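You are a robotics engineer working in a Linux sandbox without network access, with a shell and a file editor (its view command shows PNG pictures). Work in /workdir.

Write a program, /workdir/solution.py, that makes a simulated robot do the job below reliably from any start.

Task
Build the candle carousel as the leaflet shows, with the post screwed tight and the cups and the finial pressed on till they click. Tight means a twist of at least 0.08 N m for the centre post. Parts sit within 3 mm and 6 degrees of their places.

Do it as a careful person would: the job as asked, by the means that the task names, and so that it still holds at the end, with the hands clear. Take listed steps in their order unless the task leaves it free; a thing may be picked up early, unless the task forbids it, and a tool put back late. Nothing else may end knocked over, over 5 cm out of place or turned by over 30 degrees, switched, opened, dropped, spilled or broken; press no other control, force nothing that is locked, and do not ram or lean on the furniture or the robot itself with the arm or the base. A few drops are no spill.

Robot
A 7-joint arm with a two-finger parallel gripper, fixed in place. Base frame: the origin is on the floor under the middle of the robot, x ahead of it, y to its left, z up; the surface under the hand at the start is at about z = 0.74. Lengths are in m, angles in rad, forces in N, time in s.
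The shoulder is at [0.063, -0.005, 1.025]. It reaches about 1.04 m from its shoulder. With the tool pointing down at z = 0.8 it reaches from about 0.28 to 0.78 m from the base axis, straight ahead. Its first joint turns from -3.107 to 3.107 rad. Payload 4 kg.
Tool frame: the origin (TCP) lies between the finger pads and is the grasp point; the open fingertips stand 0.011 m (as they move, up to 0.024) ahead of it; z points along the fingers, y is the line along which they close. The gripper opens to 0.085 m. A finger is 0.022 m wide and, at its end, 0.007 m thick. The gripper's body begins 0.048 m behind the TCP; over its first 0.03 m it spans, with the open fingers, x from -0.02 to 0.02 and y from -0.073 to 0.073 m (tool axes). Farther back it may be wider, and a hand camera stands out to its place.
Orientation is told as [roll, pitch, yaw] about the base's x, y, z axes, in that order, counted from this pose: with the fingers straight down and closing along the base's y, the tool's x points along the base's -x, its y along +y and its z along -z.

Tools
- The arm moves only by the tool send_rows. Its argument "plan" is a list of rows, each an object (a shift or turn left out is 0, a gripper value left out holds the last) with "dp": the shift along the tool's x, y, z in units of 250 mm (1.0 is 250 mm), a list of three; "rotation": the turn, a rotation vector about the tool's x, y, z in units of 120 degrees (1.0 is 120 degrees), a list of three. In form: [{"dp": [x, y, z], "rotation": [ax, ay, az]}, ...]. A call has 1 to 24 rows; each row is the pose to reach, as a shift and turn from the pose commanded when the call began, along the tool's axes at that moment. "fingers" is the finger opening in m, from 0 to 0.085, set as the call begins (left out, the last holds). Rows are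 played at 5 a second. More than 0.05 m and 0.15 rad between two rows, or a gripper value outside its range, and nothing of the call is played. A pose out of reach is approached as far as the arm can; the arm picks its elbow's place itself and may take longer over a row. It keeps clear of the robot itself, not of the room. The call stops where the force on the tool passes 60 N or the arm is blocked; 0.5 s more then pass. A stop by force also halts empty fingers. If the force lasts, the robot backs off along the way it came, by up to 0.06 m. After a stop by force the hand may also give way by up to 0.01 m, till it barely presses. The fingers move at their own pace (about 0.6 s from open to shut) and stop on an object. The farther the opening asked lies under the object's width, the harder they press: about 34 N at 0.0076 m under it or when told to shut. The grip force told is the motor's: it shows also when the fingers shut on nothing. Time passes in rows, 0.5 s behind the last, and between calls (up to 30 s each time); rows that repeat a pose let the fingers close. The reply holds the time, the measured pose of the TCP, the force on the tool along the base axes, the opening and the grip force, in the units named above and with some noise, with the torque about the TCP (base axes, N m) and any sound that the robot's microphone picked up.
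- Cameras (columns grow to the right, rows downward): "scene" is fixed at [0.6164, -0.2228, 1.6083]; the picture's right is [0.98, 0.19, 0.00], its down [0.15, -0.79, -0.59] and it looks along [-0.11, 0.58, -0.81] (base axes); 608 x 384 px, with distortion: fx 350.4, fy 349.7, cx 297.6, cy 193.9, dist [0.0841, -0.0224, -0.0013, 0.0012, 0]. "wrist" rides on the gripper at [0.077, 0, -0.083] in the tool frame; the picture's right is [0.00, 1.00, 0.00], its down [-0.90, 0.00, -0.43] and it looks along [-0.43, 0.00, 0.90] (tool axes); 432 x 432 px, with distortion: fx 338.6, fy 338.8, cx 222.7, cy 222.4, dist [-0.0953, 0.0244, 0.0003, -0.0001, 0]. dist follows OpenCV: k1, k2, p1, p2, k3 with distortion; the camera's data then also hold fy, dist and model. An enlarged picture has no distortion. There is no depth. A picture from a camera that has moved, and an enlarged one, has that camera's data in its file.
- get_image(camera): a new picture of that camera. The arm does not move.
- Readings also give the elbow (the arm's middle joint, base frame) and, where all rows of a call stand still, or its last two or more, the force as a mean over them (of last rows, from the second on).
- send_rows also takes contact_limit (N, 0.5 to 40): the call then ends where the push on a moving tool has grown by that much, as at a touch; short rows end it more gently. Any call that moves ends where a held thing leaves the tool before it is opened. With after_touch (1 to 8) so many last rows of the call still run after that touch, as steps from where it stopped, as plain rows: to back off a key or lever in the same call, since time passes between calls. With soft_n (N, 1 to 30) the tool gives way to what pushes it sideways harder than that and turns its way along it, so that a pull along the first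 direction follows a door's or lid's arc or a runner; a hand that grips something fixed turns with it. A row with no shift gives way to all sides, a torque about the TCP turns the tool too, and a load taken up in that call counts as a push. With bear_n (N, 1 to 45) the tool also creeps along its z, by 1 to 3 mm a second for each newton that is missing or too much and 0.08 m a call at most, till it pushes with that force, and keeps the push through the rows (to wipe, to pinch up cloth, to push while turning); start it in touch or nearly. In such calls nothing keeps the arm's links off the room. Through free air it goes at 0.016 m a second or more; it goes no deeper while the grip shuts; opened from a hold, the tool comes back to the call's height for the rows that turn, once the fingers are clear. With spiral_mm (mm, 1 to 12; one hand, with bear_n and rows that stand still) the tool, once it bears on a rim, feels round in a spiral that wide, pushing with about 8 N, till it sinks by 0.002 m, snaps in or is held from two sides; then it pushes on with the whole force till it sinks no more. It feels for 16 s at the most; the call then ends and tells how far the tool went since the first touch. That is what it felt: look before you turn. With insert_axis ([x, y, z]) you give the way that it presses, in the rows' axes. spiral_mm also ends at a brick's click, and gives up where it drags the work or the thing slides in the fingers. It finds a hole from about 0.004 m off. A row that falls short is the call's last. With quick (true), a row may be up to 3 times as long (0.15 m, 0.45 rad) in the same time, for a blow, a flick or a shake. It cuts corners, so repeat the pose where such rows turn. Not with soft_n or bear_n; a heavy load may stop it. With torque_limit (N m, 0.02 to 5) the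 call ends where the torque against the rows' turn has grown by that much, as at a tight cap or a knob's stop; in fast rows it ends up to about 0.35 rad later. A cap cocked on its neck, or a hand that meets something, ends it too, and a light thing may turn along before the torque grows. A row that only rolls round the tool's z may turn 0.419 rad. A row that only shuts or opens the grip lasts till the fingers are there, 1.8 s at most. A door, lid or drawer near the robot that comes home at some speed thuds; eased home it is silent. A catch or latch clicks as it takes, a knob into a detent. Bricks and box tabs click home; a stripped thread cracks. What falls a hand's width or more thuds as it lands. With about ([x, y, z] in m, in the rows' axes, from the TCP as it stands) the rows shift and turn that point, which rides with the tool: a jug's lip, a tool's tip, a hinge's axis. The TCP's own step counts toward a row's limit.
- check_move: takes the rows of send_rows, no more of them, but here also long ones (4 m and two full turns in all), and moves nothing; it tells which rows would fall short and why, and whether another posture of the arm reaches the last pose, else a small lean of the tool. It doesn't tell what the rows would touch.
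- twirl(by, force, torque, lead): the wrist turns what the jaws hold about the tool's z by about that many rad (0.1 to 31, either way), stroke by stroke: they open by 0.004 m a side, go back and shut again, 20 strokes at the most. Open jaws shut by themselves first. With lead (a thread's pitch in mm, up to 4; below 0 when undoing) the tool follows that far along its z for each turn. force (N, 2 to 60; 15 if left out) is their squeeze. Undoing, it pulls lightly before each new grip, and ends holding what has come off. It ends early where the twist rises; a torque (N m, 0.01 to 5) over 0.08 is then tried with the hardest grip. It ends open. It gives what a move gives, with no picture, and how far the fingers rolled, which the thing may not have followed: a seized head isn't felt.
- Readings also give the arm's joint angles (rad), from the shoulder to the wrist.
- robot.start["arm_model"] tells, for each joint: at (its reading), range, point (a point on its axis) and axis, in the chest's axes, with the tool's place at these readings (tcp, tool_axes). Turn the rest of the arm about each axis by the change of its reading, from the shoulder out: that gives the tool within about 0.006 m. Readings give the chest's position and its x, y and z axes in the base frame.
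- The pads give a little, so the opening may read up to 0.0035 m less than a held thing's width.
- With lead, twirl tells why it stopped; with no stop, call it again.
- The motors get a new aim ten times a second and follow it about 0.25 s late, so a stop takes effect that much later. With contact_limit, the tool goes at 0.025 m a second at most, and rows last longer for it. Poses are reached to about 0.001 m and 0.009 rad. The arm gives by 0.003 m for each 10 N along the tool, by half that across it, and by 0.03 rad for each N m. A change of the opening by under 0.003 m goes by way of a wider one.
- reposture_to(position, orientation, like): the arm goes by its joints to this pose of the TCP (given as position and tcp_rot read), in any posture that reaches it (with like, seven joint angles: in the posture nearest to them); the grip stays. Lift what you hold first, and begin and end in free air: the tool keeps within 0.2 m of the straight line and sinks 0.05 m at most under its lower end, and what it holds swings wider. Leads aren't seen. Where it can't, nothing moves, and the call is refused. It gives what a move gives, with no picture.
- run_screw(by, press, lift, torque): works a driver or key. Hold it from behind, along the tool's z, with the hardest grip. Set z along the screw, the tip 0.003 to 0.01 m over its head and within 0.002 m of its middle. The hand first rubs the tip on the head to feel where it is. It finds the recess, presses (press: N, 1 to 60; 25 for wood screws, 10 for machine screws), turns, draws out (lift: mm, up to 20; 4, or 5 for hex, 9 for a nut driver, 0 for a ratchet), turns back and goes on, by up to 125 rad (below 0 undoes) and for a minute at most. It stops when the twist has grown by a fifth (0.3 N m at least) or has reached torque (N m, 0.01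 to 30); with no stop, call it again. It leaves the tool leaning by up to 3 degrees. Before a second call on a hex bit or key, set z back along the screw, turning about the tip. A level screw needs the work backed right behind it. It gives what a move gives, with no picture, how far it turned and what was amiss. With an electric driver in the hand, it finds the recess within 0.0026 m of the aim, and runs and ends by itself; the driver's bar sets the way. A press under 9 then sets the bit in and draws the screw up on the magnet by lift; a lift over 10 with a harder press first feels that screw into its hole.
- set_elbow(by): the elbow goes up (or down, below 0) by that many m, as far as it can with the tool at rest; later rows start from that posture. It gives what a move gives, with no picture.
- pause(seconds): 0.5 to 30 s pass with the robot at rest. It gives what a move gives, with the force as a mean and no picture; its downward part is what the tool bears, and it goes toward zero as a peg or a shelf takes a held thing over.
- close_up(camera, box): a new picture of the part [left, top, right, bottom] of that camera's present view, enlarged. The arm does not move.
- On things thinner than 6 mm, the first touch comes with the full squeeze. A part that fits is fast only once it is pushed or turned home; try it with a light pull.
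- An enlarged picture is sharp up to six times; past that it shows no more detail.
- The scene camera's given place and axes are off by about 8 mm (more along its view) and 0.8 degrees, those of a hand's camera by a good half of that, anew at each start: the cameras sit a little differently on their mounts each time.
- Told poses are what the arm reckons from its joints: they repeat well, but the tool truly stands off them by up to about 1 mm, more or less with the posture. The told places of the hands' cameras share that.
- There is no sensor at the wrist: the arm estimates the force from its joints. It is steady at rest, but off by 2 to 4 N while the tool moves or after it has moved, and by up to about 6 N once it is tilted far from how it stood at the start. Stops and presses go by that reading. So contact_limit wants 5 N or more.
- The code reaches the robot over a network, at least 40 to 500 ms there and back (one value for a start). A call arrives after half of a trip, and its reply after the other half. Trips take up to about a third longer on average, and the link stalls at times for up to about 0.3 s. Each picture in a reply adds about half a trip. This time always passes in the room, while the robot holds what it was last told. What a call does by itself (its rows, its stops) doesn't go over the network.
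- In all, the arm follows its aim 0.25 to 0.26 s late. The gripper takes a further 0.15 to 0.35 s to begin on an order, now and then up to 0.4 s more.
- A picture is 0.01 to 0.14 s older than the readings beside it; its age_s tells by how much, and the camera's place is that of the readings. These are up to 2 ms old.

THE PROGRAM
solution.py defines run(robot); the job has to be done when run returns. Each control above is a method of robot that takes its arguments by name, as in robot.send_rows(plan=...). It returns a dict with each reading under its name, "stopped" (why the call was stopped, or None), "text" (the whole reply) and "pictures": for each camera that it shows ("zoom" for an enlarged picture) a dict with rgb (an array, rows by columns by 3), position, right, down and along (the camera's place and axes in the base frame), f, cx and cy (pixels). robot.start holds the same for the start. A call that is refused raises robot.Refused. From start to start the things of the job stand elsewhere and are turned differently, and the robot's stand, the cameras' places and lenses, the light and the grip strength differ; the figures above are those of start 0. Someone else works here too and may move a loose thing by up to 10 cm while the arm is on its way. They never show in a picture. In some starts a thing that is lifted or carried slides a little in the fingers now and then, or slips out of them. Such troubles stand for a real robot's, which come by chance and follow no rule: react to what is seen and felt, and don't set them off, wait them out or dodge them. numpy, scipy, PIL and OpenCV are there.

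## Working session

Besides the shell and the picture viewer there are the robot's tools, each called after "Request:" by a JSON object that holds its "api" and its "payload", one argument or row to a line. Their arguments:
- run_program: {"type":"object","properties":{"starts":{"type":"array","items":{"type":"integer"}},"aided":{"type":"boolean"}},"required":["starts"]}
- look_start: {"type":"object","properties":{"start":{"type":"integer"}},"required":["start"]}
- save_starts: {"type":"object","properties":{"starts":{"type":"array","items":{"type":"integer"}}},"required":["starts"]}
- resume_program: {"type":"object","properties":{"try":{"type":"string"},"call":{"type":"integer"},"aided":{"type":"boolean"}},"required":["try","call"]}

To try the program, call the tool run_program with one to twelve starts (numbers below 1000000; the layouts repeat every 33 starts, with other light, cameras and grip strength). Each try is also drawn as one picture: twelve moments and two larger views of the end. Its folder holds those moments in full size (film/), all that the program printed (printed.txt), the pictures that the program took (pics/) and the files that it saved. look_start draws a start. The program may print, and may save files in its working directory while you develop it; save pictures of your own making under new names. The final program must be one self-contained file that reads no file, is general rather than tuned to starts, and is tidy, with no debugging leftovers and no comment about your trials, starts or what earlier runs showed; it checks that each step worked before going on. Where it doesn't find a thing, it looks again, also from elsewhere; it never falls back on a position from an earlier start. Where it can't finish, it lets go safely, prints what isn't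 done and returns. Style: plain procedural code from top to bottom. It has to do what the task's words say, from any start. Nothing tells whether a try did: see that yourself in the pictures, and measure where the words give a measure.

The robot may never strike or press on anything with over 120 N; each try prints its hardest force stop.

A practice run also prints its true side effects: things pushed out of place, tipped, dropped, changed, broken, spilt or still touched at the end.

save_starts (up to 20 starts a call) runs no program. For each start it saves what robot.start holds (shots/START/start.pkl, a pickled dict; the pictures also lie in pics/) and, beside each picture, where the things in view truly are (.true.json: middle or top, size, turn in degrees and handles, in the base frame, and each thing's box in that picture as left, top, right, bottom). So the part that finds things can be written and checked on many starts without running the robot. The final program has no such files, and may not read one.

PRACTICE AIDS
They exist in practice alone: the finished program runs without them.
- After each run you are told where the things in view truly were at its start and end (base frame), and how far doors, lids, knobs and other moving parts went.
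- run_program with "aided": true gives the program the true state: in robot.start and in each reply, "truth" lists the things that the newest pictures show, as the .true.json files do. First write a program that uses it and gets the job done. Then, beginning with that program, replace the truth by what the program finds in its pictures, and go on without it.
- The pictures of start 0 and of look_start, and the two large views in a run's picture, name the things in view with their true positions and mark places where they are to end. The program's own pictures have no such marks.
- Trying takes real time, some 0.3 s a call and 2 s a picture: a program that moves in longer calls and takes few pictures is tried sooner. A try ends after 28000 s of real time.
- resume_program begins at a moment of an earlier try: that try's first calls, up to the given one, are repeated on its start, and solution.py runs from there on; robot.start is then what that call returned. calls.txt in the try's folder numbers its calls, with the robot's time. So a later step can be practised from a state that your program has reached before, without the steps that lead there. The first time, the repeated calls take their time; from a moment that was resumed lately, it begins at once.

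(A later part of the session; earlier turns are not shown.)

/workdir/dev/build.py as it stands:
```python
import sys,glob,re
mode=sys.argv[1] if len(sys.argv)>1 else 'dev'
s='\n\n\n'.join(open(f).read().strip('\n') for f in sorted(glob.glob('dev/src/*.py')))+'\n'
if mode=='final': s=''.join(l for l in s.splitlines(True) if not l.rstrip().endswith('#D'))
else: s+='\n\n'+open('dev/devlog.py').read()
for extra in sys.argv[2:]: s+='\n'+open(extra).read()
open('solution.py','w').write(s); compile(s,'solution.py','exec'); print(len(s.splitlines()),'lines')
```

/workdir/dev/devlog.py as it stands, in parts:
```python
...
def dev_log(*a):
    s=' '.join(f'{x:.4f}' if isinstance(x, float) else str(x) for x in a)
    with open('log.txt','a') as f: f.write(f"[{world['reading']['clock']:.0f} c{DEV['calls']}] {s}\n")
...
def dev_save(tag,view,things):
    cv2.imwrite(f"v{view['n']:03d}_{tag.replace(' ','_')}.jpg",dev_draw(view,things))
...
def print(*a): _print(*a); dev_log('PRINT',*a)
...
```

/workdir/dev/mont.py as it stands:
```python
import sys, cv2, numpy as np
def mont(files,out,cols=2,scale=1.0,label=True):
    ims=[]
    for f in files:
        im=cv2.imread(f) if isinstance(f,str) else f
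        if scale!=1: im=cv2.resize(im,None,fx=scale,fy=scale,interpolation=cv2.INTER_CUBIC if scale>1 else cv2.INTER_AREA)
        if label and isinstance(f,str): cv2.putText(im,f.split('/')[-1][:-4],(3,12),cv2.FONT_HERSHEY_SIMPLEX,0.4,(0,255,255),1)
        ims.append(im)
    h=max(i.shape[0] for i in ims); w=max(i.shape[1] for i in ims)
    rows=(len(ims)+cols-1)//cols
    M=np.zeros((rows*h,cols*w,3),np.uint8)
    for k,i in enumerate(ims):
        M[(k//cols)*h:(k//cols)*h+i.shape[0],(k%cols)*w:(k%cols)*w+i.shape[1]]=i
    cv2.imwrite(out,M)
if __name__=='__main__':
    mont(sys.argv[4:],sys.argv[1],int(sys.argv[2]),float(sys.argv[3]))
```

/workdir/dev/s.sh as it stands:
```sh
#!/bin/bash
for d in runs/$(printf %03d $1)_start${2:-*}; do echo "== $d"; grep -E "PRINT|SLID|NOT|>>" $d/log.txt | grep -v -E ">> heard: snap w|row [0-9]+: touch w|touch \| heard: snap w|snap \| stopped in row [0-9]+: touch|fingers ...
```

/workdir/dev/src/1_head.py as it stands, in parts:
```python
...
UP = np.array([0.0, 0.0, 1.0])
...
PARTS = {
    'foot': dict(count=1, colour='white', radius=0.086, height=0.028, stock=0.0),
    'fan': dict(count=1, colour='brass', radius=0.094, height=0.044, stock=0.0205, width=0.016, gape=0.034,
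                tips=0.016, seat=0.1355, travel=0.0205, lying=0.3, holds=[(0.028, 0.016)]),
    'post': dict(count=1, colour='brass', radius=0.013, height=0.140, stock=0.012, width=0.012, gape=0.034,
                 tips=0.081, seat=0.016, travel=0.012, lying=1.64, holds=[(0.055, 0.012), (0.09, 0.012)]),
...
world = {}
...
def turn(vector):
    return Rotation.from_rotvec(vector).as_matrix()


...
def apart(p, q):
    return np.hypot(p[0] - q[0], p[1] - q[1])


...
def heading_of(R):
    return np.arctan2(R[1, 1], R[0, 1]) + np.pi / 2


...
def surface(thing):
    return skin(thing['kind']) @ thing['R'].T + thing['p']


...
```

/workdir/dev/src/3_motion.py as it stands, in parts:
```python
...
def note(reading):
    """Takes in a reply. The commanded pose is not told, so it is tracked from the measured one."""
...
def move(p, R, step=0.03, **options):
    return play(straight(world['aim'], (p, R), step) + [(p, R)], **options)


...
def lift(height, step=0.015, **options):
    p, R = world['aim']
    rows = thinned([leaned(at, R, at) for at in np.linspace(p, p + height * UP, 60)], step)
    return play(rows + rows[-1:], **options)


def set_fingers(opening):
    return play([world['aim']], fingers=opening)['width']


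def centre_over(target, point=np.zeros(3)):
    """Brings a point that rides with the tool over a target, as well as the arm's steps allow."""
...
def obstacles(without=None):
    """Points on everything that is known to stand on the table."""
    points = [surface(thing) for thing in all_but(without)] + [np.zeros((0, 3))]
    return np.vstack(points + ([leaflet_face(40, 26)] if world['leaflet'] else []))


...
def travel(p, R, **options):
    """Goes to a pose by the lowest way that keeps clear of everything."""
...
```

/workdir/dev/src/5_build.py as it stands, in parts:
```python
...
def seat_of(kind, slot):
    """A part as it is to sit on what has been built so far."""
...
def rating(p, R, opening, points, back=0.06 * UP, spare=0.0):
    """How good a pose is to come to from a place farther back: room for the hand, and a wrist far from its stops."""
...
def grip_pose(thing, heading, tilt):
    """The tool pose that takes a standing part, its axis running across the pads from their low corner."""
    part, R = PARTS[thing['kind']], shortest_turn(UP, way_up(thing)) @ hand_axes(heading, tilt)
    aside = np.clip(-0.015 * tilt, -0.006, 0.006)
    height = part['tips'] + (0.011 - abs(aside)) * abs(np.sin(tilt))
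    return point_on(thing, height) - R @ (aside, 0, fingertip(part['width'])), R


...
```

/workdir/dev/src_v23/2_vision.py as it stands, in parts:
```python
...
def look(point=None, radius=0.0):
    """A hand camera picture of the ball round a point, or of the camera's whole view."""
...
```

```bash
cd /workdir; cat > solution.py <<'E'
import numpy as np
np.set_printoptions(precision=3,suppress=True)
def run(robot):
    still=[{'dp':[0,0,0]}]*3
    def show(tag,r):
        print(tag,'tq',r['wrist_torque'],'F',r['ft_force'],'w',r['width'],'g',r['grasp_force'],'yaw',r['tcp_rot'][2],'q7',r['joint angles'][6],'z',r['position'][2],r['stopped'],[l for l in r['text'].split('\n') if l.startswith(('fingers','strokes','heard'))])
    def mean(tag):
        v=np.array([robot.pause(seconds=0.5)['wrist_torque'] for _ in range(6)]); print('   ',tag,'mean',v.mean(0),'sd',v.std(0))
    def roll(a,n,**k): return robot.send_rows(plan=[{'rotation':[0,0,a*(i+1)/n/2.0944]} for i in range(n)],**k)
    show('start',robot.start)
    show('unroll',roll(-2.4,8,fingers=0.03))
    robot.set_elbow(by=0.3)
    mean('open')
    show('free roll',roll(0.3,6)); mean('free rolled')
    for k in range(2):
        show('shut',robot.send_rows(plan=still,fingers=0.0)); mean('shut')
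        for j in range(3):
            show('roll',roll(0.15,5)); mean('rolled')
        show('open',robot.send_rows(plan=still,fingers=0.02)); mean('open')
    show('unroll',roll(-1.2,4,fingers=0.03))
    for lim in (0.05,0.07,0.09,0.11,0.13):
        robot.send_rows(plan=still,fingers=0.0)
        show(f'limit {lim}',roll(0.4,12,torque_limit=lim))
        robot.send_rows(plan=still,fingers=0.02)
    for f,t in ((10,0.12),(60,0.08),(60,0.1),(15,0.1)):
        show(f'twirl {f} {t}',robot.twirl(by=3,force=f,torque=t,lead=1.0))
    show(f'twirl no lead',robot.twirl(by=3,force=60,torque=0.12))
E
sed -n 38,42p runs/035_start84/calls.txt
```

```text
38 67.4 s send_rows
39 127.1 s twirl
40 188.4 s twirl
41 263.7 s twirl
42 335.5 s twirl
```

Request:
{"api": "resume_program", "payload": {
  "try": "035_start84",
  "call": 40
}}

```text
start 84: the program ran to its end; ended at 454 s after 106 calls; force stops 0; side effects: none; picture: runs/036_start84/film.png
truly, at the start (base frame, m): carousel foot middle [0.45, 0.382, 0.754], turned -54.0 degrees; tealight middle [0.319, 0.537, 0.749], turned -15.0 degrees; tealight middle [0.29, 0.265, 0.749], turned -59.0 degrees; tealight middle [0.256, 0.629, 0.749], turned -145.0 degrees; carousel fan middle [0.685, 0.108, 0.783], turned -49.0 degrees; hanging drop middle [0.48, 0.216, 0.777], turned -50.0 degrees; hanging drop middle [0.509, 0.181, 0.777], turned -50.0 degrees; hanging drop middle [0.538, 0.146, 0.778], turned -50.0 degrees; brass cup middle [0.144, 0.62, 0.752], turned -149.0 degrees; brass cup middle [0.218, 0.569, 0.752], turned 78.0 degrees; brass cup middle [0.388, 0.747, 0.752], turned -4.0 degrees; centre post middle [0.594, 0.235, 0.822], turned -49.0 degrees; flame finial middle [0.49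, 0.09, 0.758], turned 58.0 degrees
truly, at the end (base frame, m): carousel foot middle [0.449, 0.381, 0.754], turned -54.0 degrees; tealight middle [0.319, 0.537, 0.749], turned -15.0 degrees; tealight middle [0.29, 0.265, 0.749], turned -59.0 degrees; tealight middle [0.256, 0.629, 0.749], turned -145.0 degrees; carousel fan middle [0.685, 0.108, 0.783], turned -49.0 degrees; hanging drop middle [0.48, 0.216, 0.777], turned -50.0 degrees; hanging drop middle [0.509, 0.181, 0.777], turned -50.0 degrees; hanging drop middle [0.538, 0.146, 0.778], turned -50.0 degrees; brass cup middle [0.144, 0.62, 0.752], turned -149.0 degrees; brass cup middle [0.388, 0.747, 0.752], turned -4.0 degrees; centre post middle [0.449, 0.381, 0.826], turned -32.0 degrees; flame finial middle [0.49, 0.09, 0.758], turned 58.0 degrees; leaflet middle [0.621, 0.541, 0.873], turned -51.0 degrees; drop block middle [0.509, 0.182, 0.757], turned -50.0 degrees; peg board middle [0.657, 0.163, 0.76], turned -49.0 degrees
2 -0.15  -0.07 ] sd [0.013 0.008 0.02 ]
open tq [0.11, -0.35, -0.2] F [0.2, -0.5, 0.3] w 0.0205 g 0.1 yaw 2.155 q7 -1.785 z 0.8628 None []
    open mean [ 0.103 -0.303 -0.128] sd [0.04  0.039 0.029]
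shut tq [0.22, -0.07, -0.13] F [2.5, 1.0, -0.3] w 0.0122 g 21.9 yaw 2.156 q7 -1.785 z 0.8629 None []
    shut mean [ 0.21  -0.082 -0.132] sd [0.023 0.018 0.009]
roll tq [-0.04, -0.13, 0.0] F [3.3, 1.5, -0.3] w 0.0115 g 21.5 yaw 2.009 q7 -1.906 z 0.863 None []
    rolled mean [-0.04  -0.082  0.023] sd [0.015 0.02  0.025]
roll tq [-0.07, -0.29, -0.09] F [2.4, -0.3, -0.6] w 0.0122 g 22.7 yaw 1.853 q7 -2.033 z 0.863 None []
    rolled mean [-0.048 -0.243 -0.108] sd [0.023 0.029 0.011]
roll tq [-0.06, -0.17, -0.09] F [3.0, 0.2, -0.3] w 0.0122 g 22.1 yaw 1.7 q7 -2.168 z 0.8629 None []
    rolled mean [-0.01  -0.235 -0.132] sd [0.026 0.017 0.017]
open tq [-0.18, 0.08, -0.2] F [0.7, 1.5, 1.0] w 0.0205 g 0.0 yaw 1.698 q7 -2.162 z 0.8627 None []
    open mean [-0.17   0.057 -0.282] sd [0.073 0.072 0.059]
unroll tq [-0.01, 0.01, -0.17] F [0.3, 0.2, 0.3] w 0.0304 g 0.0 yaw 2.908 q7 -1.524 z 0.8627 None []
limit 0.05 tq [0.19, -0.07, -0.12] F [1.9, 2.5, 0.0] w 0.0122 g 21.7 yaw 2.506 q7 -1.866 z 0.8622 None []
limit 0.07 tq [-0.15, 0.02, -0.28] F [3.9, -0.4, 1.1] w 0.0122 g 21.3 yaw 2.103 q7 -2.218 z 0.862 None []
limit 0.09 tq [0.11, 0.05, -0.06] F [2.3, -1.8, 0.3] w 0.0122 g 21.7 yaw 1.7 q7 -2.562 z 0.862 None []
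limit 0.11 tq [-0.04, -0.19, -0.2] F [0.3, -0.6, 0.3] w 0.0122 g 21.9 yaw 1.438 q7 -2.794 z 0.8621 stopped in row 10: the torque grew by the amount asked; the commanded pose is now the measured one []
limit 0.13 tq [0.09, 0.0, -0.11] F [-2.0, -2.7, -1.1] w 0.0122 g 21.7 yaw 1.045 q7 -2.934 z 0.8622 None []
twirl 10 0.12 tq [0.05, -0.12, -0.11] F [0.8, -0.6, -0.2] w 0.0192 g 0.0 yaw 1.184 q7 -2.494 z 0.8621 None ['fingers rolled: 3.002', 'strokes: 3']
twirl 60 0.08 tq [0.14, 0.06, -0.12] F [0.9, -1.3, 0.0] w 0.0192 g 0.0 yaw 1.098 q7 -2.567 z 0.8623 the twist at the wrist rose to the torque asked for ['fingers rolled: 0.035', 'strokes: 2']
twirl 60 0.1 tq [-0.19, 0.21, -0.28] F [1.2, 1.1, -0.6] w 0.0192 g 0.1 yaw 1.234 q7 -2.433 z 0.8626 None ['fingers rolled: 3.002', 'strokes: 3']
twirl 15 0.1 tq [0.16, -0.06, 0.02] F [0.2, -1.2, -0.7] w 0.0192 g 0.1 yaw 1.376 q7 -2.3 z 0.8633 None ['fingers rolled: 3.002', 'strokes: 3']
twirl no lead tq [-0.12, 0.14, -0.2] F [0.7, 1.1, 0.1] w 0.0192 g 0.1 yaw 1.516 q7 -2.176 z 0.8635 None ['fingers rolled: 3.002', 'strokes: 3']
```

```bash
cd /workdir; head -20 runs/036_start84/printed.txt | cut -c1-200; ls runs/035_start84/*.jpg | head -30
```

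```text
start tq [0.06, 0.1, -0.19] F [1.2, -0.1, 0.5] w 0.0192 g 0.0 yaw 0.503 q7 -3.014 z 0.8622 None ['fingers rolled: 12.566', 'strokes: 5']
unroll tq [0.16, -0.07, -0.3] F [0.9, -1.3, -0.9] w 0.0304 g 0.0 yaw 2.909 q7 -1.581 z 0.8631 None []
    open mean [ 0.157 -0.065 -0.19 ] sd [0.034 0.024 0.01 ]
free roll tq [0.02, 0.12, -0.15] F [0.9, 0.2, 0.7] w 0.0304 g 0.0 yaw 2.604 q7 -1.41 z 0.8625 None []
    free rolled mean [ 0.115  0.085 -0.148] sd [0.054 0.035 0.035]
shut tq [0.07, -0.32, -0.21] F [0.6, 2.4, -0.6] w 0.0122 g 21.7 yaw 2.606 q7 -1.408 z 0.8627 None []
    shut mean [ 0.06  -0.302 -0.23 ] sd [0.026 0.015 0.016]
roll tq [0.13, -0.01, -0.21] F [2.7, 2.2, 0.2] w 0.0122 g 22.2 yaw 2.456 q7 -1.532 z 0.8627 None []
    rolled mean [ 0.175  0.06  -0.232] sd [0.02  0.031 0.018]
roll tq [-0.03, 0.16, 0.01] F [4.0, 3.7, 0.9] w 0.0122 g 22.1 yaw 2.307 q7 -1.656 z 0.8627 None []
    rolled mean [-0.05   0.06  -0.085] sd [0.026 0.035 0.01 ]
roll tq [0.18, -0.13, -0.06] F [2.6, 0.4, 1.2] w 0.0122 g 21.8 yaw 2.157 q7 -1.782 z 0.8627 None []
    rolled mean [ 0.252 -0.15  -0.07 ] sd [0.013 0.008 0.02 ]
open tq [0.11, -0.35, -0.2] F [0.2, -0.5, 0.3] w 0.0205 g 0.1 yaw 2.155 q7 -1.785 z 0.8628 None []
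    open mean [ 0.103 -0.303 -0.128] sd [0.04  0.039 0.029]
shut tq [0.22, -0.07, -0.13] F [2.5, 1.0, -0.3] w 0.0122 g 21.9 yaw 2.156 q7 -1.785 z 0.8629 None []
    shut mean [ 0.21  -0.082 -0.132] sd [0.023 0.018 0.009]
roll tq [-0.04, -0.13, 0.0] F [3.3, 1.5, -0.3] w 0.0115 g 21.5 yaw 2.009 q7 -1.906 z 0.863 None []
    rolled mean [-0.04  -0.082  0.023] sd [0.015 0.02  0.025]
roll tq [-0.07, -0.29, -0.09] F [2.4, -0.3, -0.6] w 0.0122 g 22.7 yaw 1.853 q7 -2.033 z 0.863 None []
runs/035_start84/v000_survey.jpg
runs/035_start84/v001_survey.jpg
runs/035_start84/v002_survey.jpg
runs/035_start84/v009_wide.jpg
runs/035_start84/v010_near.jpg
runs/035_start84/v011_gripped.jpg
runs/035_start84/v012_in_hand.jpg
runs/035_start84/v012_locked.jpg
runs/035_start84/v013_seat.jpg
runs/035_start84/v014_in_hand.jpg
runs/035_start84/v014_locked.jpg
runs/035_start84/v015_seat.jpg
runs/035_start84/v016_mishap.jpg
runs/035_start84/v017_carousel.jpg
runs/035_start84/v017_refound.jpg
runs/035_start84/v018_seated.jpg
runs/035_start84/v019_standing_post.jpg
runs/035_start84/v020_gripped.jpg
runs/035_start84/v021_mishap.jpg
runs/035_start84/v022_carousel.jpg
runs/035_start84/v022_refound.jpg
runs/035_start84/v023_seated.jpg
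runs/035_start84/v024_standing_post.jpg
runs/035_start84/v025_gripped.jpg
runs/035_start84/v026_mishap.jpg
runs/035_start84/v027_carousel.jpg
runs/035_start84/v027_refound.jpg
runs/035_start84/v028_seated.jpg
runs/035_start84/v029_standing_post.jpg
runs/035_start84/v030_gripped.jpg
```

```bash
cd /workdir; cat dev/resume2.py; ls runs/035_start84/*.pkl | head -22 | tail -10; python3 - <<'E'
import sys; sys.path.insert(0,'dev')
from mont import mont
E
python3 dev/mont.py /tmp/m.jpg 3 1 runs/035_start84/v018_seated.jpg runs/035_start84/v019_standing_post.jpg runs/035_start84/v012_in_hand.jpg
```

```text
# usage: resume2.py state files...  -> solution.py that loads the state nearest to the start pose and works on
import sys,pickle,base64,zlib,subprocess,os
sts=[]
for f in sys.argv[1:]:
    d=pickle.load(open(f,'rb')); st=d.get('state',d)
    st['first pictures']=pickle.load(open(os.path.dirname(f)+'/first.pkl','rb')); sts.append(st)
blob=base64.b64encode(zlib.compress(pickle.dumps(sts))).decode()
open('tmp/res.py','w').write(f'''
def run(robot):
    import base64,zlib
    robot=DevRobot(robot)
    st=min(pickle.loads(zlib.decompress(base64.b64decode("{blob}"))),key=lambda s:np.linalg.norm(s['p']-robot.start['position']))
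    pickle.dump(st['first pictures'],open('first.pkl','wb'))
    world.update({{'robot':robot,'skins':{{}},'cover':np.zeros(table_grid().shape[:2],int)}}); world.update(st)
    world.pop('aim',None); note(robot.start); work(robot)
''')
subprocess.run(['python3','dev/build.py','dev','tmp/res.py'])
runs/035_start84/v010.pkl
runs/035_start84/v011.pkl
runs/035_start84/v012.pkl
runs/035_start84/v013.pkl
runs/035_start84/v014.pkl
runs/035_start84/v015.pkl
runs/035_start84/v016.pkl
runs/035_start84/v017.pkl
runs/035_start84/v018.pkl
runs/035_start84/v019.pkl
```

View /tmp/m.jpg

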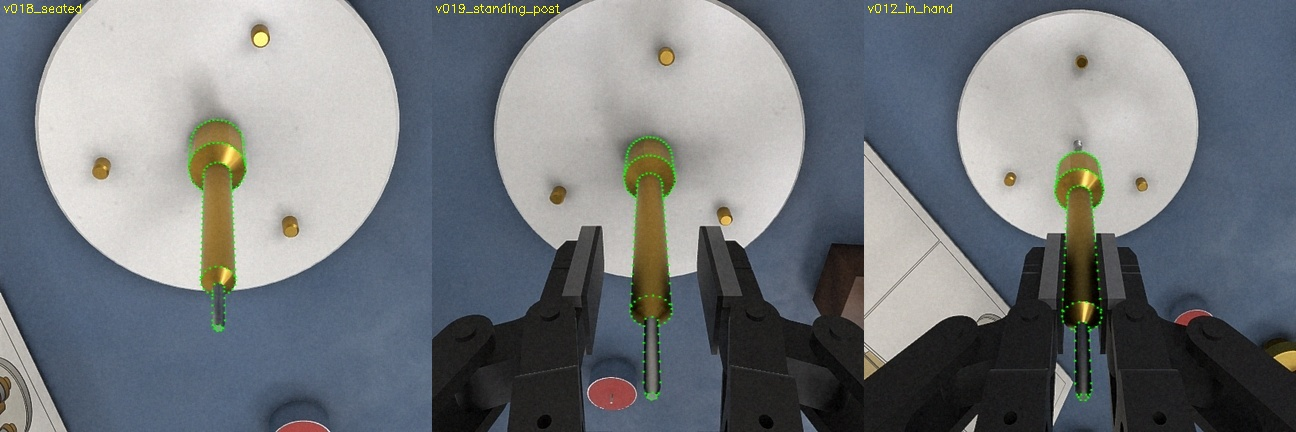

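```bash
cd /workdir; python3 dev/resume2.py runs/035_start84/v015.pkl; cat >> solution.py <<'E'

def work(robot):
    world['held']=None
    seat=seat_of('post',0)
    def truth(tag):
        v=look(seat['p']+0.013*UP,0.03); dev_save(tag,v,[])
        _print(tag,[(x['name'][:12],x['yaw'],np.round(np.array(x['centre'])*1e3,1)) for x in v['truth'] if 'post' in x['name'] or 'foot' in x['name']],'w',world['reading']['width'],'g',world['reading']['grasp_force'],'tq',world['reading']['wrist_torque'][2],world['reading']['ft_force'],world['reading'].get('heard'))
    truth('start')
    for t in (0.07,0.08,0.085,0.09,0.095,0.1,0.09,0.08):
        r=note(robot.twirl(by=1.0,force=60,torque=t,lead=0.01)); _print(t,r['stopped'],r.get('fingers rolled'),r.get('strokes'))
    truth('twirled')
    set_fingers(0.034); lift(0.1)
    points=np.vstack([obstacles(),surface(seat)]); points=points[(points[:,2]>seat['p'][2]+0.04)|(apart(points.T,seat['p'])>0.02)&(points[:,2]>seat['p'][2]+0.002)]
    PARTS['collar']=dict(PARTS['post'],count=0,tips=0.004,width=0.025)
    poses=[grip_pose(dict(seat,kind='collar'),k*np.pi/12,tilt) for k in range(24) for tilt in (-0.7,-0.8,1.0,1.1)]
    rated=sorted(((rating(p,R,0.04,points,0.13*UP,0.02),p,R) for p,R in poses),key=lambda c:-c[0])
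    _print([(round(m,4),round(np.arcsin(R[2,0]),2),round(heading_of(R),2)) for m,p,R in rated[:12]])
    m,p,R=rated[0]
    world['built'].append(seat)
    travel(p+0.13*UP,R,fingers=0.04)
    move(p+0.03*UP,R); centre_over(p); move(p,R,0.005,contact_limit=9)
    truth('round')
    for under in (0.004,0.006,0.025,0.025):
        set_fingers(0.025-under); truth(f'shut {under}')
        for a in (0.15,0.3,0.45):
            T=turn(-a*UP); move(seat['p']+T@(p-seat['p']),T@R); truth(f'turned {a}')
        set_fingers(0.04); move(p,R)
E
```

```text
2058 lines
```

Request:
{"api": "resume_program", "payload": {
  "try": "035_start84",
  "call": 40,
  "aided": true
}}

```text
start 84: the program ran to its end; ended at 409 s after 58 calls; force stops 0; side effects: none; picture: runs/037_start84/film.png
truly, at the start (base frame, m): carousel foot middle [0.45, 0.382, 0.754], turned -54.0 degrees; tealight middle [0.319, 0.537, 0.749], turned -15.0 degrees; tealight middle [0.29, 0.265, 0.749], turned -59.0 degrees; tealight middle [0.256, 0.629, 0.749], turned -145.0 degrees; carousel fan middle [0.685, 0.108, 0.783], turned -49.0 degrees; hanging drop middle [0.48, 0.216, 0.777], turned -50.0 degrees; hanging drop middle [0.509, 0.181, 0.777], turned -50.0 degrees; hanging drop middle [0.538, 0.146, 0.778], turned -50.0 degrees; brass cup middle [0.144, 0.62, 0.752], turned -149.0 degrees; brass cup middle [0.218, 0.569, 0.752], turned 78.0 degrees; brass cup middle [0.388, 0.747, 0.752], turned -4.0 degrees; centre post middle [0.594, 0.235, 0.822], turned -49.0 degrees; flame finial middle [0.49, 0.09, 0.758], turned 58.0 degrees
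truly, at the end (base frame, m): carousel foot middle [0.449, 0.382, 0.754], turned -54.0 degrees; tealight middle [0.319, 0.537, 0.749], turned -15.0 degrees; tealight middle [0.29, 0.265, 0.749], turned -59.0 degrees; tealight middle [0.256, 0.629, 0.749], turned -145.0 degrees; carousel fan middle [0.685, 0.108, 0.783], turned -49.0 degrees; hanging drop middle [0.48, 0.216, 0.777], turned -50.0 degrees; hanging drop middle [0.509, 0.181, 0.777], turned -50.0 degrees; hanging drop middle [0.538, 0.146, 0.778], turned -50.0 degrees; brass cup middle [0.144, 0.62, 0.752], turned -149.0 degrees; brass cup middle [0.388, 0.747, 0.752], turned -4.0 degrees; centre post middle [0.449, 0.382, 0.826], turned -43.0 degrees; flame finial middle [0.49, 0.09, 0.758], turned 58.0 degrees; drop block middle [0.509, 0.182, 0.757], turned -50.0 degrees; leaflet middle [0.621, 0.541, 0.873], turned -51.0 degrees; peg board middle [0.657, 0.163, 0.76], turned -49.0 degrees
826.]))] w 0.0259 g 13.3 tq -0.37 [1.2, 2.4, -2.4] None
turned 0.15 [('carousel foo', -54.0, array([449., 382., 754.])), ('centre post', -31.0, array([449., 382., 826.]))] w 0.0256 g 12.8 tq -0.29 [-0.2, 1.7, -0.5] None
turned 0.3 [('carousel foo', -54.0, array([449., 382., 754.])), ('centre post', -33.0, array([449., 382., 826.]))] w 0.0256 g 11.9 tq -0.32 [1.5, 2.1, -3.3] None
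turned 0.45 [('carousel foo', -54.0, array([449., 382., 754.])), ('centre post', -39.0, array([449., 382., 826.]))] w 0.0256 g 11.6 tq -0.23 [2.5, 0.5, -1.7] None
shut 0.006 [('carousel foo', -54.0, array([449., 382., 754.])), ('centre post', -39.0, array([449., 382., 826.]))] w 0.0256 g 21.9 tq -0.48 [2.0, 1.6, -1.9] None
turned 0.15 [('carousel foo', -54.0, array([449., 382., 754.])), ('centre post', -43.0, array([449., 382., 826.]))] w 0.0259 g 22.1 tq -0.3 [2.1, 1.6, -1.0] None
turned 0.3 [('carousel foo', -54.0, array([449., 382., 754.])), ('centre post', -43.0, array([449., 382., 826.]))] w 0.0259 g 21.7 tq -0.47 [1.6, -0.4, -1.5] None
turned 0.45 [('carousel foo', -54.0, array([449., 382., 754.])), ('centre post', -43.0, array([449., 382., 826.]))] w 0.0256 g 21.3 tq -0.02 [3.6, -1.5, -2.1] None
shut 0.025 [('carousel foo', -54.0, array([449., 382., 754.])), ('centre post', -43.0, array([449., 382., 826.]))] w 0.0256 g 21.7 tq -0.03 [1.6, 0.2, -2.7] None
turned 0.15 [('carousel foo', -54.0, array([449., 382., 754.])), ('centre post', -43.0, array([449., 382., 826.]))] w 0.0259 g 21.6 tq -0.21 [-2.0, -0.5, -0.8] None
turned 0.3 [('carousel foo', -54.0, array([449., 382., 754.])), ('centre post', -43.0, array([449., 382., 826.]))] w 0.0259 g 21.3 tq -0.34 [0.7, -0.2, -1.5] None
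turned 0.45 [('carousel foo', -54.0, array([449., 382., 754.])), ('centre post', -43.0, array([449., 382., 826.]))] w 0.0256 g 21.8 tq -0.14 [0.8, -0.4, -1.9] None
shut 0.025 [('carousel foo', -54.0, array([449., 382., 754.])), ('centre post', -43.0, array([449., 382., 826.]))] w 0.0256 g 21.5 tq -0.32 [2.1, 2.1, -1.3] None
turned 0.15 [('carousel foo', -54.0, array([449., 382., 754.])), ('centre post', -43.0, array([449., 382., 826.]))] w 0.0259 g 22.2 tq -0.19 [3.4, 1.4, -2.0] None
turned 0.3 [('carousel foo', -54.0, array([449., 382., 754.])), ('centre post', -43.0, array([449., 382., 826.]))] w 0.0259 g 21.6 tq -0.19 [3.5, 0.2, -2.0] None
turned 0.45 [('carousel foo', -54.0, array([449., 382., 754.])), ('centre post', -43.0, array([449., 382., 826.]))] w 0.0256 g 21.6 tq -0.07 [2.4, 1.5, -1.2] None
```

```bash
cd /workdir; head -14 runs/037_start84/printed.txt | cut -c1-420 | sed 's/np.float64//g'; grep -c . runs/037_start84/log.txt; grep -i heard runs/037_start84/log.txt;  python3 dev/mont.py /tmp/m.jpg 3 1 runs/037_start84/v000_start.jpg runs/037_start84/v002_round.jpg runs/037_start84/v003*.jpg
```

```text
start [('carousel foo', -54.0, array([450., 382., 754.])), ('centre post', -31.0, array([450., 382., 826.]))] w 0.0192 g 0.0 tq -0.19 [1.2, -0.1, 0.5] None
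0.07 the twist at the wrist rose to the torque asked for 0.035 2
0.08 the twist at the wrist rose to the torque asked for 0.297 2
0.085 None 0.995 3
0.09 the twist at the wrist rose to the torque asked for 0.698 2
0.095 None 0.995 2
0.1 None 0.995 3
0.09 None 0.995 3
0.08 the twist at the wrist rose to the torque asked for 0.384 2
twirled [('carousel foo', -54.0, array([449., 382., 754.])), ('centre post', -31.0, array([449., 382., 826.]))] w 0.0192 g 0.1 tq -0.22 [1.3, -0.1, 0.9] None
[((0.0133), (-0.8), (3.4)), ((0.0133), (-0.8), (4.45)), ((0.0131), (-0.7), (3.4)), ((0.0131), (-0.7), (4.45)), ((0.013), (-0.8), (3.14)), ((0.0129), (-0.7), (3.14)), ((0.0128), (-0.8), (2.88)), ((0.01
round [('carousel foo', -54.0, array([449., 382., 754.])), ('centre post', -31.0, array([449., 382., 826.]))] w 0.0403 g 0.1 tq -0.48 [1.3, 2.9, -1.3] None
shut 0.004 [('carousel foo', -54.0, array([449., 382., 754.])), ('centre post', -31.0, array([449., 382., 826.]))] w 0.0259 g 13.3 tq -0.37 [1.2, 2.4, -2.4] None
turned 0.15 [('carousel foo', -54.0, array([449., 382., 754.])), ('centre post', -31.0, array([449., 382., 826.]))] w 0.0256 g 12.8 tq -0.29 [-0.2, 1.7, -0.5] None
10
```

View /tmp/m.jpg

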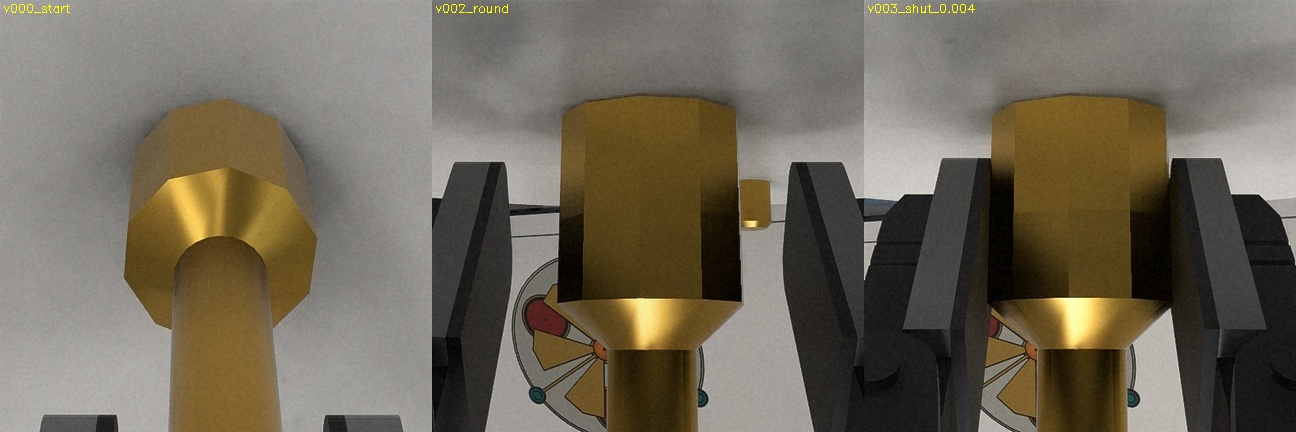

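```bash
cd /workdir; cp solution.py tmp/exp_full.py; python3 - <<'E'
s=open('solution.py').read()
e=s[s.rindex('def work(robot):'):]
e=e.replace("for t in (0.07,0.08,0.085,0.09,0.095,0.1,0.09,0.08):","for t in (0.1,0.12,0.14,0.16,0.18,0.21,0.25):").replace("r.get('strokes'))","r.get('strokes')); truth('tw')")
e=e.replace("for under in (0.004,0.006,0.025,0.025):","for under in (0.001,0.0042,0.025):").replace("np.round(np.array(x['centre'])*1e3,1))","x['centre'][2])").replace(",'tq',world['reading']['wrist_torque'][2],world['reading']['ft_force']","").replace("x['name'][:12]","x['name'][-4:]")
e=e.replace("    _print([(round","    dev_log([(round")
open('tmp/exp.py','w').write('\n\n'+e)
E
for s in 114 135; do grep -E "seat foot|rolled" runs/035_start$s/log.txt | head -4 | cut -c1-100; done; python3 dev/resume2.py runs/035_start114/v015.pkl runs/035_start135/v015.pkl; cat tmp/exp.py >> solution.py
```

```text
[63 c34]   v13 seat foot [279.1 480.  740.1] yaw 108.6 slant 0.0 sc 0.00 m 0.90 |T d [ 0.1 -0.   0.1
[65 c37]   v15 seat foot [279.2 480.1 740. ] yaw 108.6 slant 0.0 sc 0.00 m 0.92 |T d [0.2 0.1 0. ] y
[134 c46]   >> fingers rolled: 14.312 | strokes: 6 w 0.0187 g 0.1000 q [ 1.52  0.75  0.65  1.51 -0.4
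[197 c47]   >> fingers rolled: 10.559 | strokes: 6 | stopped: the twist at the wrist rose to the tor
[71 c43]   v17 seat foot [518.6 282.9 740.7] yaw 43.1 slant 0.0 sc 0.00 m 0.92 |T d [ 0.6 -0.1  0.7]
[73 c46]   v19 seat foot [518.4 282.9 740.5] yaw 43.1 slant 0.0 sc 0.00 m 0.93 |T d [ 0.4 -0.1  0.5]
[136 c49]   >> fingers rolled: 13.614 | strokes: 5 w 0.0192 g 0.0000 q [ 0.94  0.78  0.69  1.46 -0.5
[204 c50]   >> fingers rolled: 11.345 | strokes: 6 | stopped: the twist at the wrist rose to the tor
2058 lines
```

```bash
cd /workdir; python3 dev/resume2.py runs/035_start114/v015.pkl runs/035_start135/v019.pkl; cat tmp/exp.py >> solution.py
```

```text
2058 lines
```

Request:
{"api": "resume_program", "payload": {
  "try": "035_start114",
  "call": 47,
  "aided": true
}}

```text
start 114: the program ran to its end; ended at 317 s after 52 calls; force stops 0; side effects: none; picture: runs/038_start114/film.png
truly, at the start (base frame, m): carousel foot middle [0.279, 0.48, 0.754], turned -101.0 degrees; tealight middle [0.454, 0.331, 0.749], turned 88.0 degrees; tealight middle [0.361, 0.628, 0.749], turned -133.0 degrees; tealight middle [0.26, 0.789, 0.749], turned -40.0 degrees; carousel fan middle [0.718, 0.262, 0.783], turned -51.0 degrees; hanging drop middle [0.542, 0.228, 0.777], turned -46.0 degrees; hanging drop middle [0.573, 0.195, 0.777], turned -46.0 degrees; hanging drop middle [0.604, 0.162, 0.778], turned -46.0 degrees; brass cup middle [0.507, 0.474, 0.752], turned 93.0 degrees; brass cup middle [0.455, 0.548, 0.752], turned -26.0 degrees; brass cup middle [0.328, 0.747, 0.752], turned 145.0 degrees; centre post middle [0.633, 0.393, 0.822], turned -51.0 degrees; flame finial middle [0.527, 0.279, 0.758], turned 146.0 degrees; drop block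 middle [0.573, 0.195, 0.757], turned -46.0 degrees
truly, at the end (base frame, m): carousel foot middle [0.279, 0.478, 0.754], turned -108.0 degrees; tealight middle [0.454, 0.331, 0.749], turned 88.0 degrees; tealight middle [0.361, 0.628, 0.749], turned -133.0 degrees; tealight middle [0.26, 0.789, 0.749], turned -40.0 degrees; carousel fan middle [0.718, 0.262, 0.783], turned -51.0 degrees; hanging drop middle [0.542, 0.228, 0.777], turned -46.0 degrees; hanging drop middle [0.573, 0.195, 0.777], turned -46.0 degrees; hanging drop middle [0.604, 0.162, 0.778], turned -46.0 degrees; brass cup middle [0.507, 0.474, 0.752], turned 93.0 degrees; brass cup middle [0.455, 0.548, 0.752], turned -26.0 degrees; brass cup middle [0.328, 0.747, 0.752], turned 145.0 degrees; centre post middle [0.279, 0.478, 0.826], turned -54.0 degrees; flame finial middle [0.527, 0.279, 0.758], turned 146.0 degrees; leaflet middle [0.636, 0.644, 0.873], turned -47.0 degrees; drop block middle [0.573, 0.195, 0.757], turned -46.0 degrees; peg board middle [0.692, 0.318, 0.76], turned -51.0 degrees
start [('foot', -101.0, 0.754), ('post', -46.0, 0.826)] w 0.0187 g 0.2 None
0.1 the twist at the wrist rose to the torque asked for 0.017 2
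tw [('foot', -101.0, 0.754), ('post', -48.0, 0.826)] w 0.0187 g 0.1 None
0.12 the twist at the wrist rose to the torque asked for 0.017 2
tw [('foot', -101.0, 0.754), ('post', -48.0, 0.826)] w 0.0187 g 0.1 None
0.14 the twist at the wrist rose to the torque asked for 0.0 2
tw [('foot', -101.0, 0.754), ('post', -48.0, 0.826)] w 0.0187 g 0.1 None
0.16 the twist at the wrist rose to the torque asked for 0.262 2
tw [('foot', -101.0, 0.754), ('post', -48.0, 0.826)] w 0.0187 g 0.1 None
0.18 the twist at the wrist rose to the torque asked for 0.035 2
tw [('foot', -101.0, 0.754), ('post', -48.0, 0.826)] w 0.0187 g 0.1 None
0.21 None 0.995 1
tw [('foot', -101.0, 0.754), ('post', -48.0, 0.826)] w 0.0187 g 0.1 None
0.25 None 0.995 1
tw [('foot', -102.0, 0.754), ('post', -48.0, 0.826)] w 0.0187 g 0.0 None
twirled [('foot', -102.0, 0.754), ('post', -48.0, 0.826)] w 0.0187 g 0.0 None
round [('foot', -102.0, 0.754), ('post', -48.0, 0.826)] w 0.0401 g 0.0 None
shut 0.001 [('foot', -102.0, 0.754), ('post', -48.0, 0.826)] w 0.0255 g 6.3 None
turned 0.15 [('foot', -102.0, 0.754), ('post', -48.0, 0.826)] w 0.0255 g 6.1 None
turned 0.3 [('foot', -102.0, 0.754), ('post', -48.0, 0.826)] w 0.0258 g 7.9 None
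turned 0.45 [('foot', -102.0, 0.754), ('post', -48.0, 0.826)] w 0.0255 g 6.8 None
shut 0.0042 [('foot', -102.0, 0.754), ('post', -48.0, 0.826)] w 0.0255 g 20.9 None
turned 0.15 [('foot', -102.0, 0.754), ('post', -48.0, 0.826)] w 0.0255 g 22.1 None
turned 0.3 [('foot', -102.0, 0.754), ('post', -49.0, 0.826)] w 0.0258 g 23.4 None
turned 0.45 [('foot', -102.0, 0.754), ('post', -49.0, 0.826)] w 0.0255 g 23.2 None
shut 0.025 [('foot', -102.0, 0.754), ('post', -49.0, 0.826)] w 0.0255 g 42.8 None
turned 0.15 [('foot', -103.0, 0.754), ('post', -50.0, 0.826)] w 0.0252 g 43.1 None
turned 0.3 [('foot', -107.0, 0.754), ('post', -54.0, 0.826)] w 0.0255 g 42.8 None
turned 0.45 [('foot', -108.0, 0.754), ('post', -55.0, 0.826)] w 0.0258 g 42.3 None
```

Request:
{"api": "resume_program", "payload": {
  "try": "035_start135",
  "call": 50,
  "aided": true
}}

```text
start 135: the program ran to its end; ended at 346 s after 54 calls; force stops 0; side effects: none; picture: runs/039_start135/film.png
truly, at the start (base frame, m): carousel foot middle [0.518, 0.283, 0.754], turned -47.0 degrees; tealight middle [0.268, 0.32, 0.749], turned 135.0 degrees; tealight middle [0.21, 0.415, 0.749], turned 52.0 degrees; tealight middle [0.182, 0.339, 0.749], turned -32.0 degrees; carousel fan middle [0.792, 0.095, 0.783], turned -32.0 degrees; hanging drop middle [0.506, 0.076, 0.777], turned -41.0 degrees; hanging drop middle [0.539, 0.046, 0.777], turned -41.0 degrees; hanging drop middle [0.573, 0.015, 0.778], turned -41.0 degrees; brass cup middle [0.467, 0.469, 0.752], turned -92.0 degrees; brass cup middle [0.327, 0.515, 0.752], turned 27.0 degrees; brass cup middle [0.356, 0.424, 0.752], turned -23.0 degrees; centre post middle [0.668, 0.189, 0.822], turned -32.0 degrees; flame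 finial middle [0.47, 0.155, 0.758], turned 161.0 degrees; drop block middle [0.539, 0.046, 0.757], turned -41.0 degrees; leaflet middle [0.799, 0.419, 0.873], turned -48.0 degrees; peg board middle [0.749, 0.139, 0.76], turned -32.0 degrees
truly, at the end (base frame, m): carousel foot middle [0.518, 0.283, 0.754], turned -47.0 degrees; carousel fan middle [0.792, 0.095, 0.783], turned -32.0 degrees; hanging drop middle [0.506, 0.076, 0.777], turned -41.0 degrees; hanging drop middle [0.539, 0.046, 0.777], turned -41.0 degrees; hanging drop middle [0.573, 0.015, 0.778], turned -41.0 degrees; brass cup middle [0.467, 0.469, 0.752], turned -92.0 degrees; brass cup middle [0.327, 0.515, 0.752], turned 27.0 degrees; brass cup middle [0.356, 0.424, 0.752], turned -23.0 degrees; centre post middle [0.518, 0.283, 0.826], turned -34.0 degrees; flame finial middle [0.47, 0.155, 0.758], turned 161.0 degrees; drop block middle [0.539, 0.046, 0.757], turned -41.0 degrees; peg board middle [0.749, 0.139, 0.76], turned -32.0 degrees; leaflet middle [0.799, 0.419, 0.873], turned -48.0 degrees
start [('foot', -47.0, 0.754), ('post', -22.0, 0.826)] w 0.0192 g 0.1 None
0.1 the twist at the wrist rose to the torque asked for 0.035 2
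tw [('foot', -47.0, 0.754), ('post', -22.0, 0.826)] w 0.0192 g 0.1 None
0.12 None 0.995 2
tw [('foot', -47.0, 0.754), ('post', -22.0, 0.826)] w 0.0192 g 0.0 None
0.14 None 0.995 2
tw [('foot', -47.0, 0.754), ('post', -24.0, 0.826)] w 0.0192 g 0.1 None
0.16 None 0.995 2
tw [('foot', -47.0, 0.754), ('post', -27.0, 0.826)] w 0.0192 g 0.1 None
0.18 None 0.995 2
tw [('foot', -47.0, 0.754), ('post', -27.0, 0.826)] w 0.0192 g 0.0 None
0.21 None 0.995 2
tw [('foot', -47.0, 0.754), ('post', -27.0, 0.826)] w 0.0192 g 0.2 None
0.25 None 0.995 1
tw [('foot', -47.0, 0.754), ('post', -27.0, 0.826)] w 0.0192 g 0.1 None
twirled [('foot', -47.0, 0.754), ('post', -27.0, 0.826)] w 0.0192 g 0.1 None
round [('foot', -47.0, 0.754), ('post', -27.0, 0.826)] w 0.04 g 0.0 None
shut 0.001 [('foot', -47.0, 0.754), ('post', -27.0, 0.826)] w 0.0256 g 7.0 None
turned 0.15 [('foot', -47.0, 0.754), ('post', -27.0, 0.826)] w 0.0256 g 6.2 None
turned 0.3 [('foot', -47.0, 0.754), ('post', -27.0, 0.826)] w 0.0256 g 7.2 None
turned 0.45 [('foot', -47.0, 0.754), ('post', -27.0, 0.826)] w 0.026 g 8.3 None
shut 0.0042 [('foot', -47.0, 0.754), ('post', -27.0, 0.826)] w 0.0256 g 17.1 None
turned 0.15 [('foot', -47.0, 0.754), ('post', -34.0, 0.826)] w 0.026 g 15.4 None
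turned 0.3 [('foot', -47.0, 0.754), ('post', -34.0, 0.826)] w 0.0256 g 15.3 None
turned 0.45 [('foot', -47.0, 0.754), ('post', -34.0, 0.826)] w 0.0256 g 16.3 None
shut 0.025 [('foot', -47.0, 0.754), ('post', -34.0, 0.826)] w 0.0252 g 26.2 None
turned 0.15 [('foot', -47.0, 0.754), ('post', -34.0, 0.826)] w 0.0256 g 25.9 None
turned 0.3 [('foot', -47.0, 0.754), ('post', -34.0, 0.826)] w 0.0256 g 25.9 None
turned 0.45 [('foot', -47.0, 0.754), ('post', -34.0, 0.826)] w 0.0256 g 25.7 None
```

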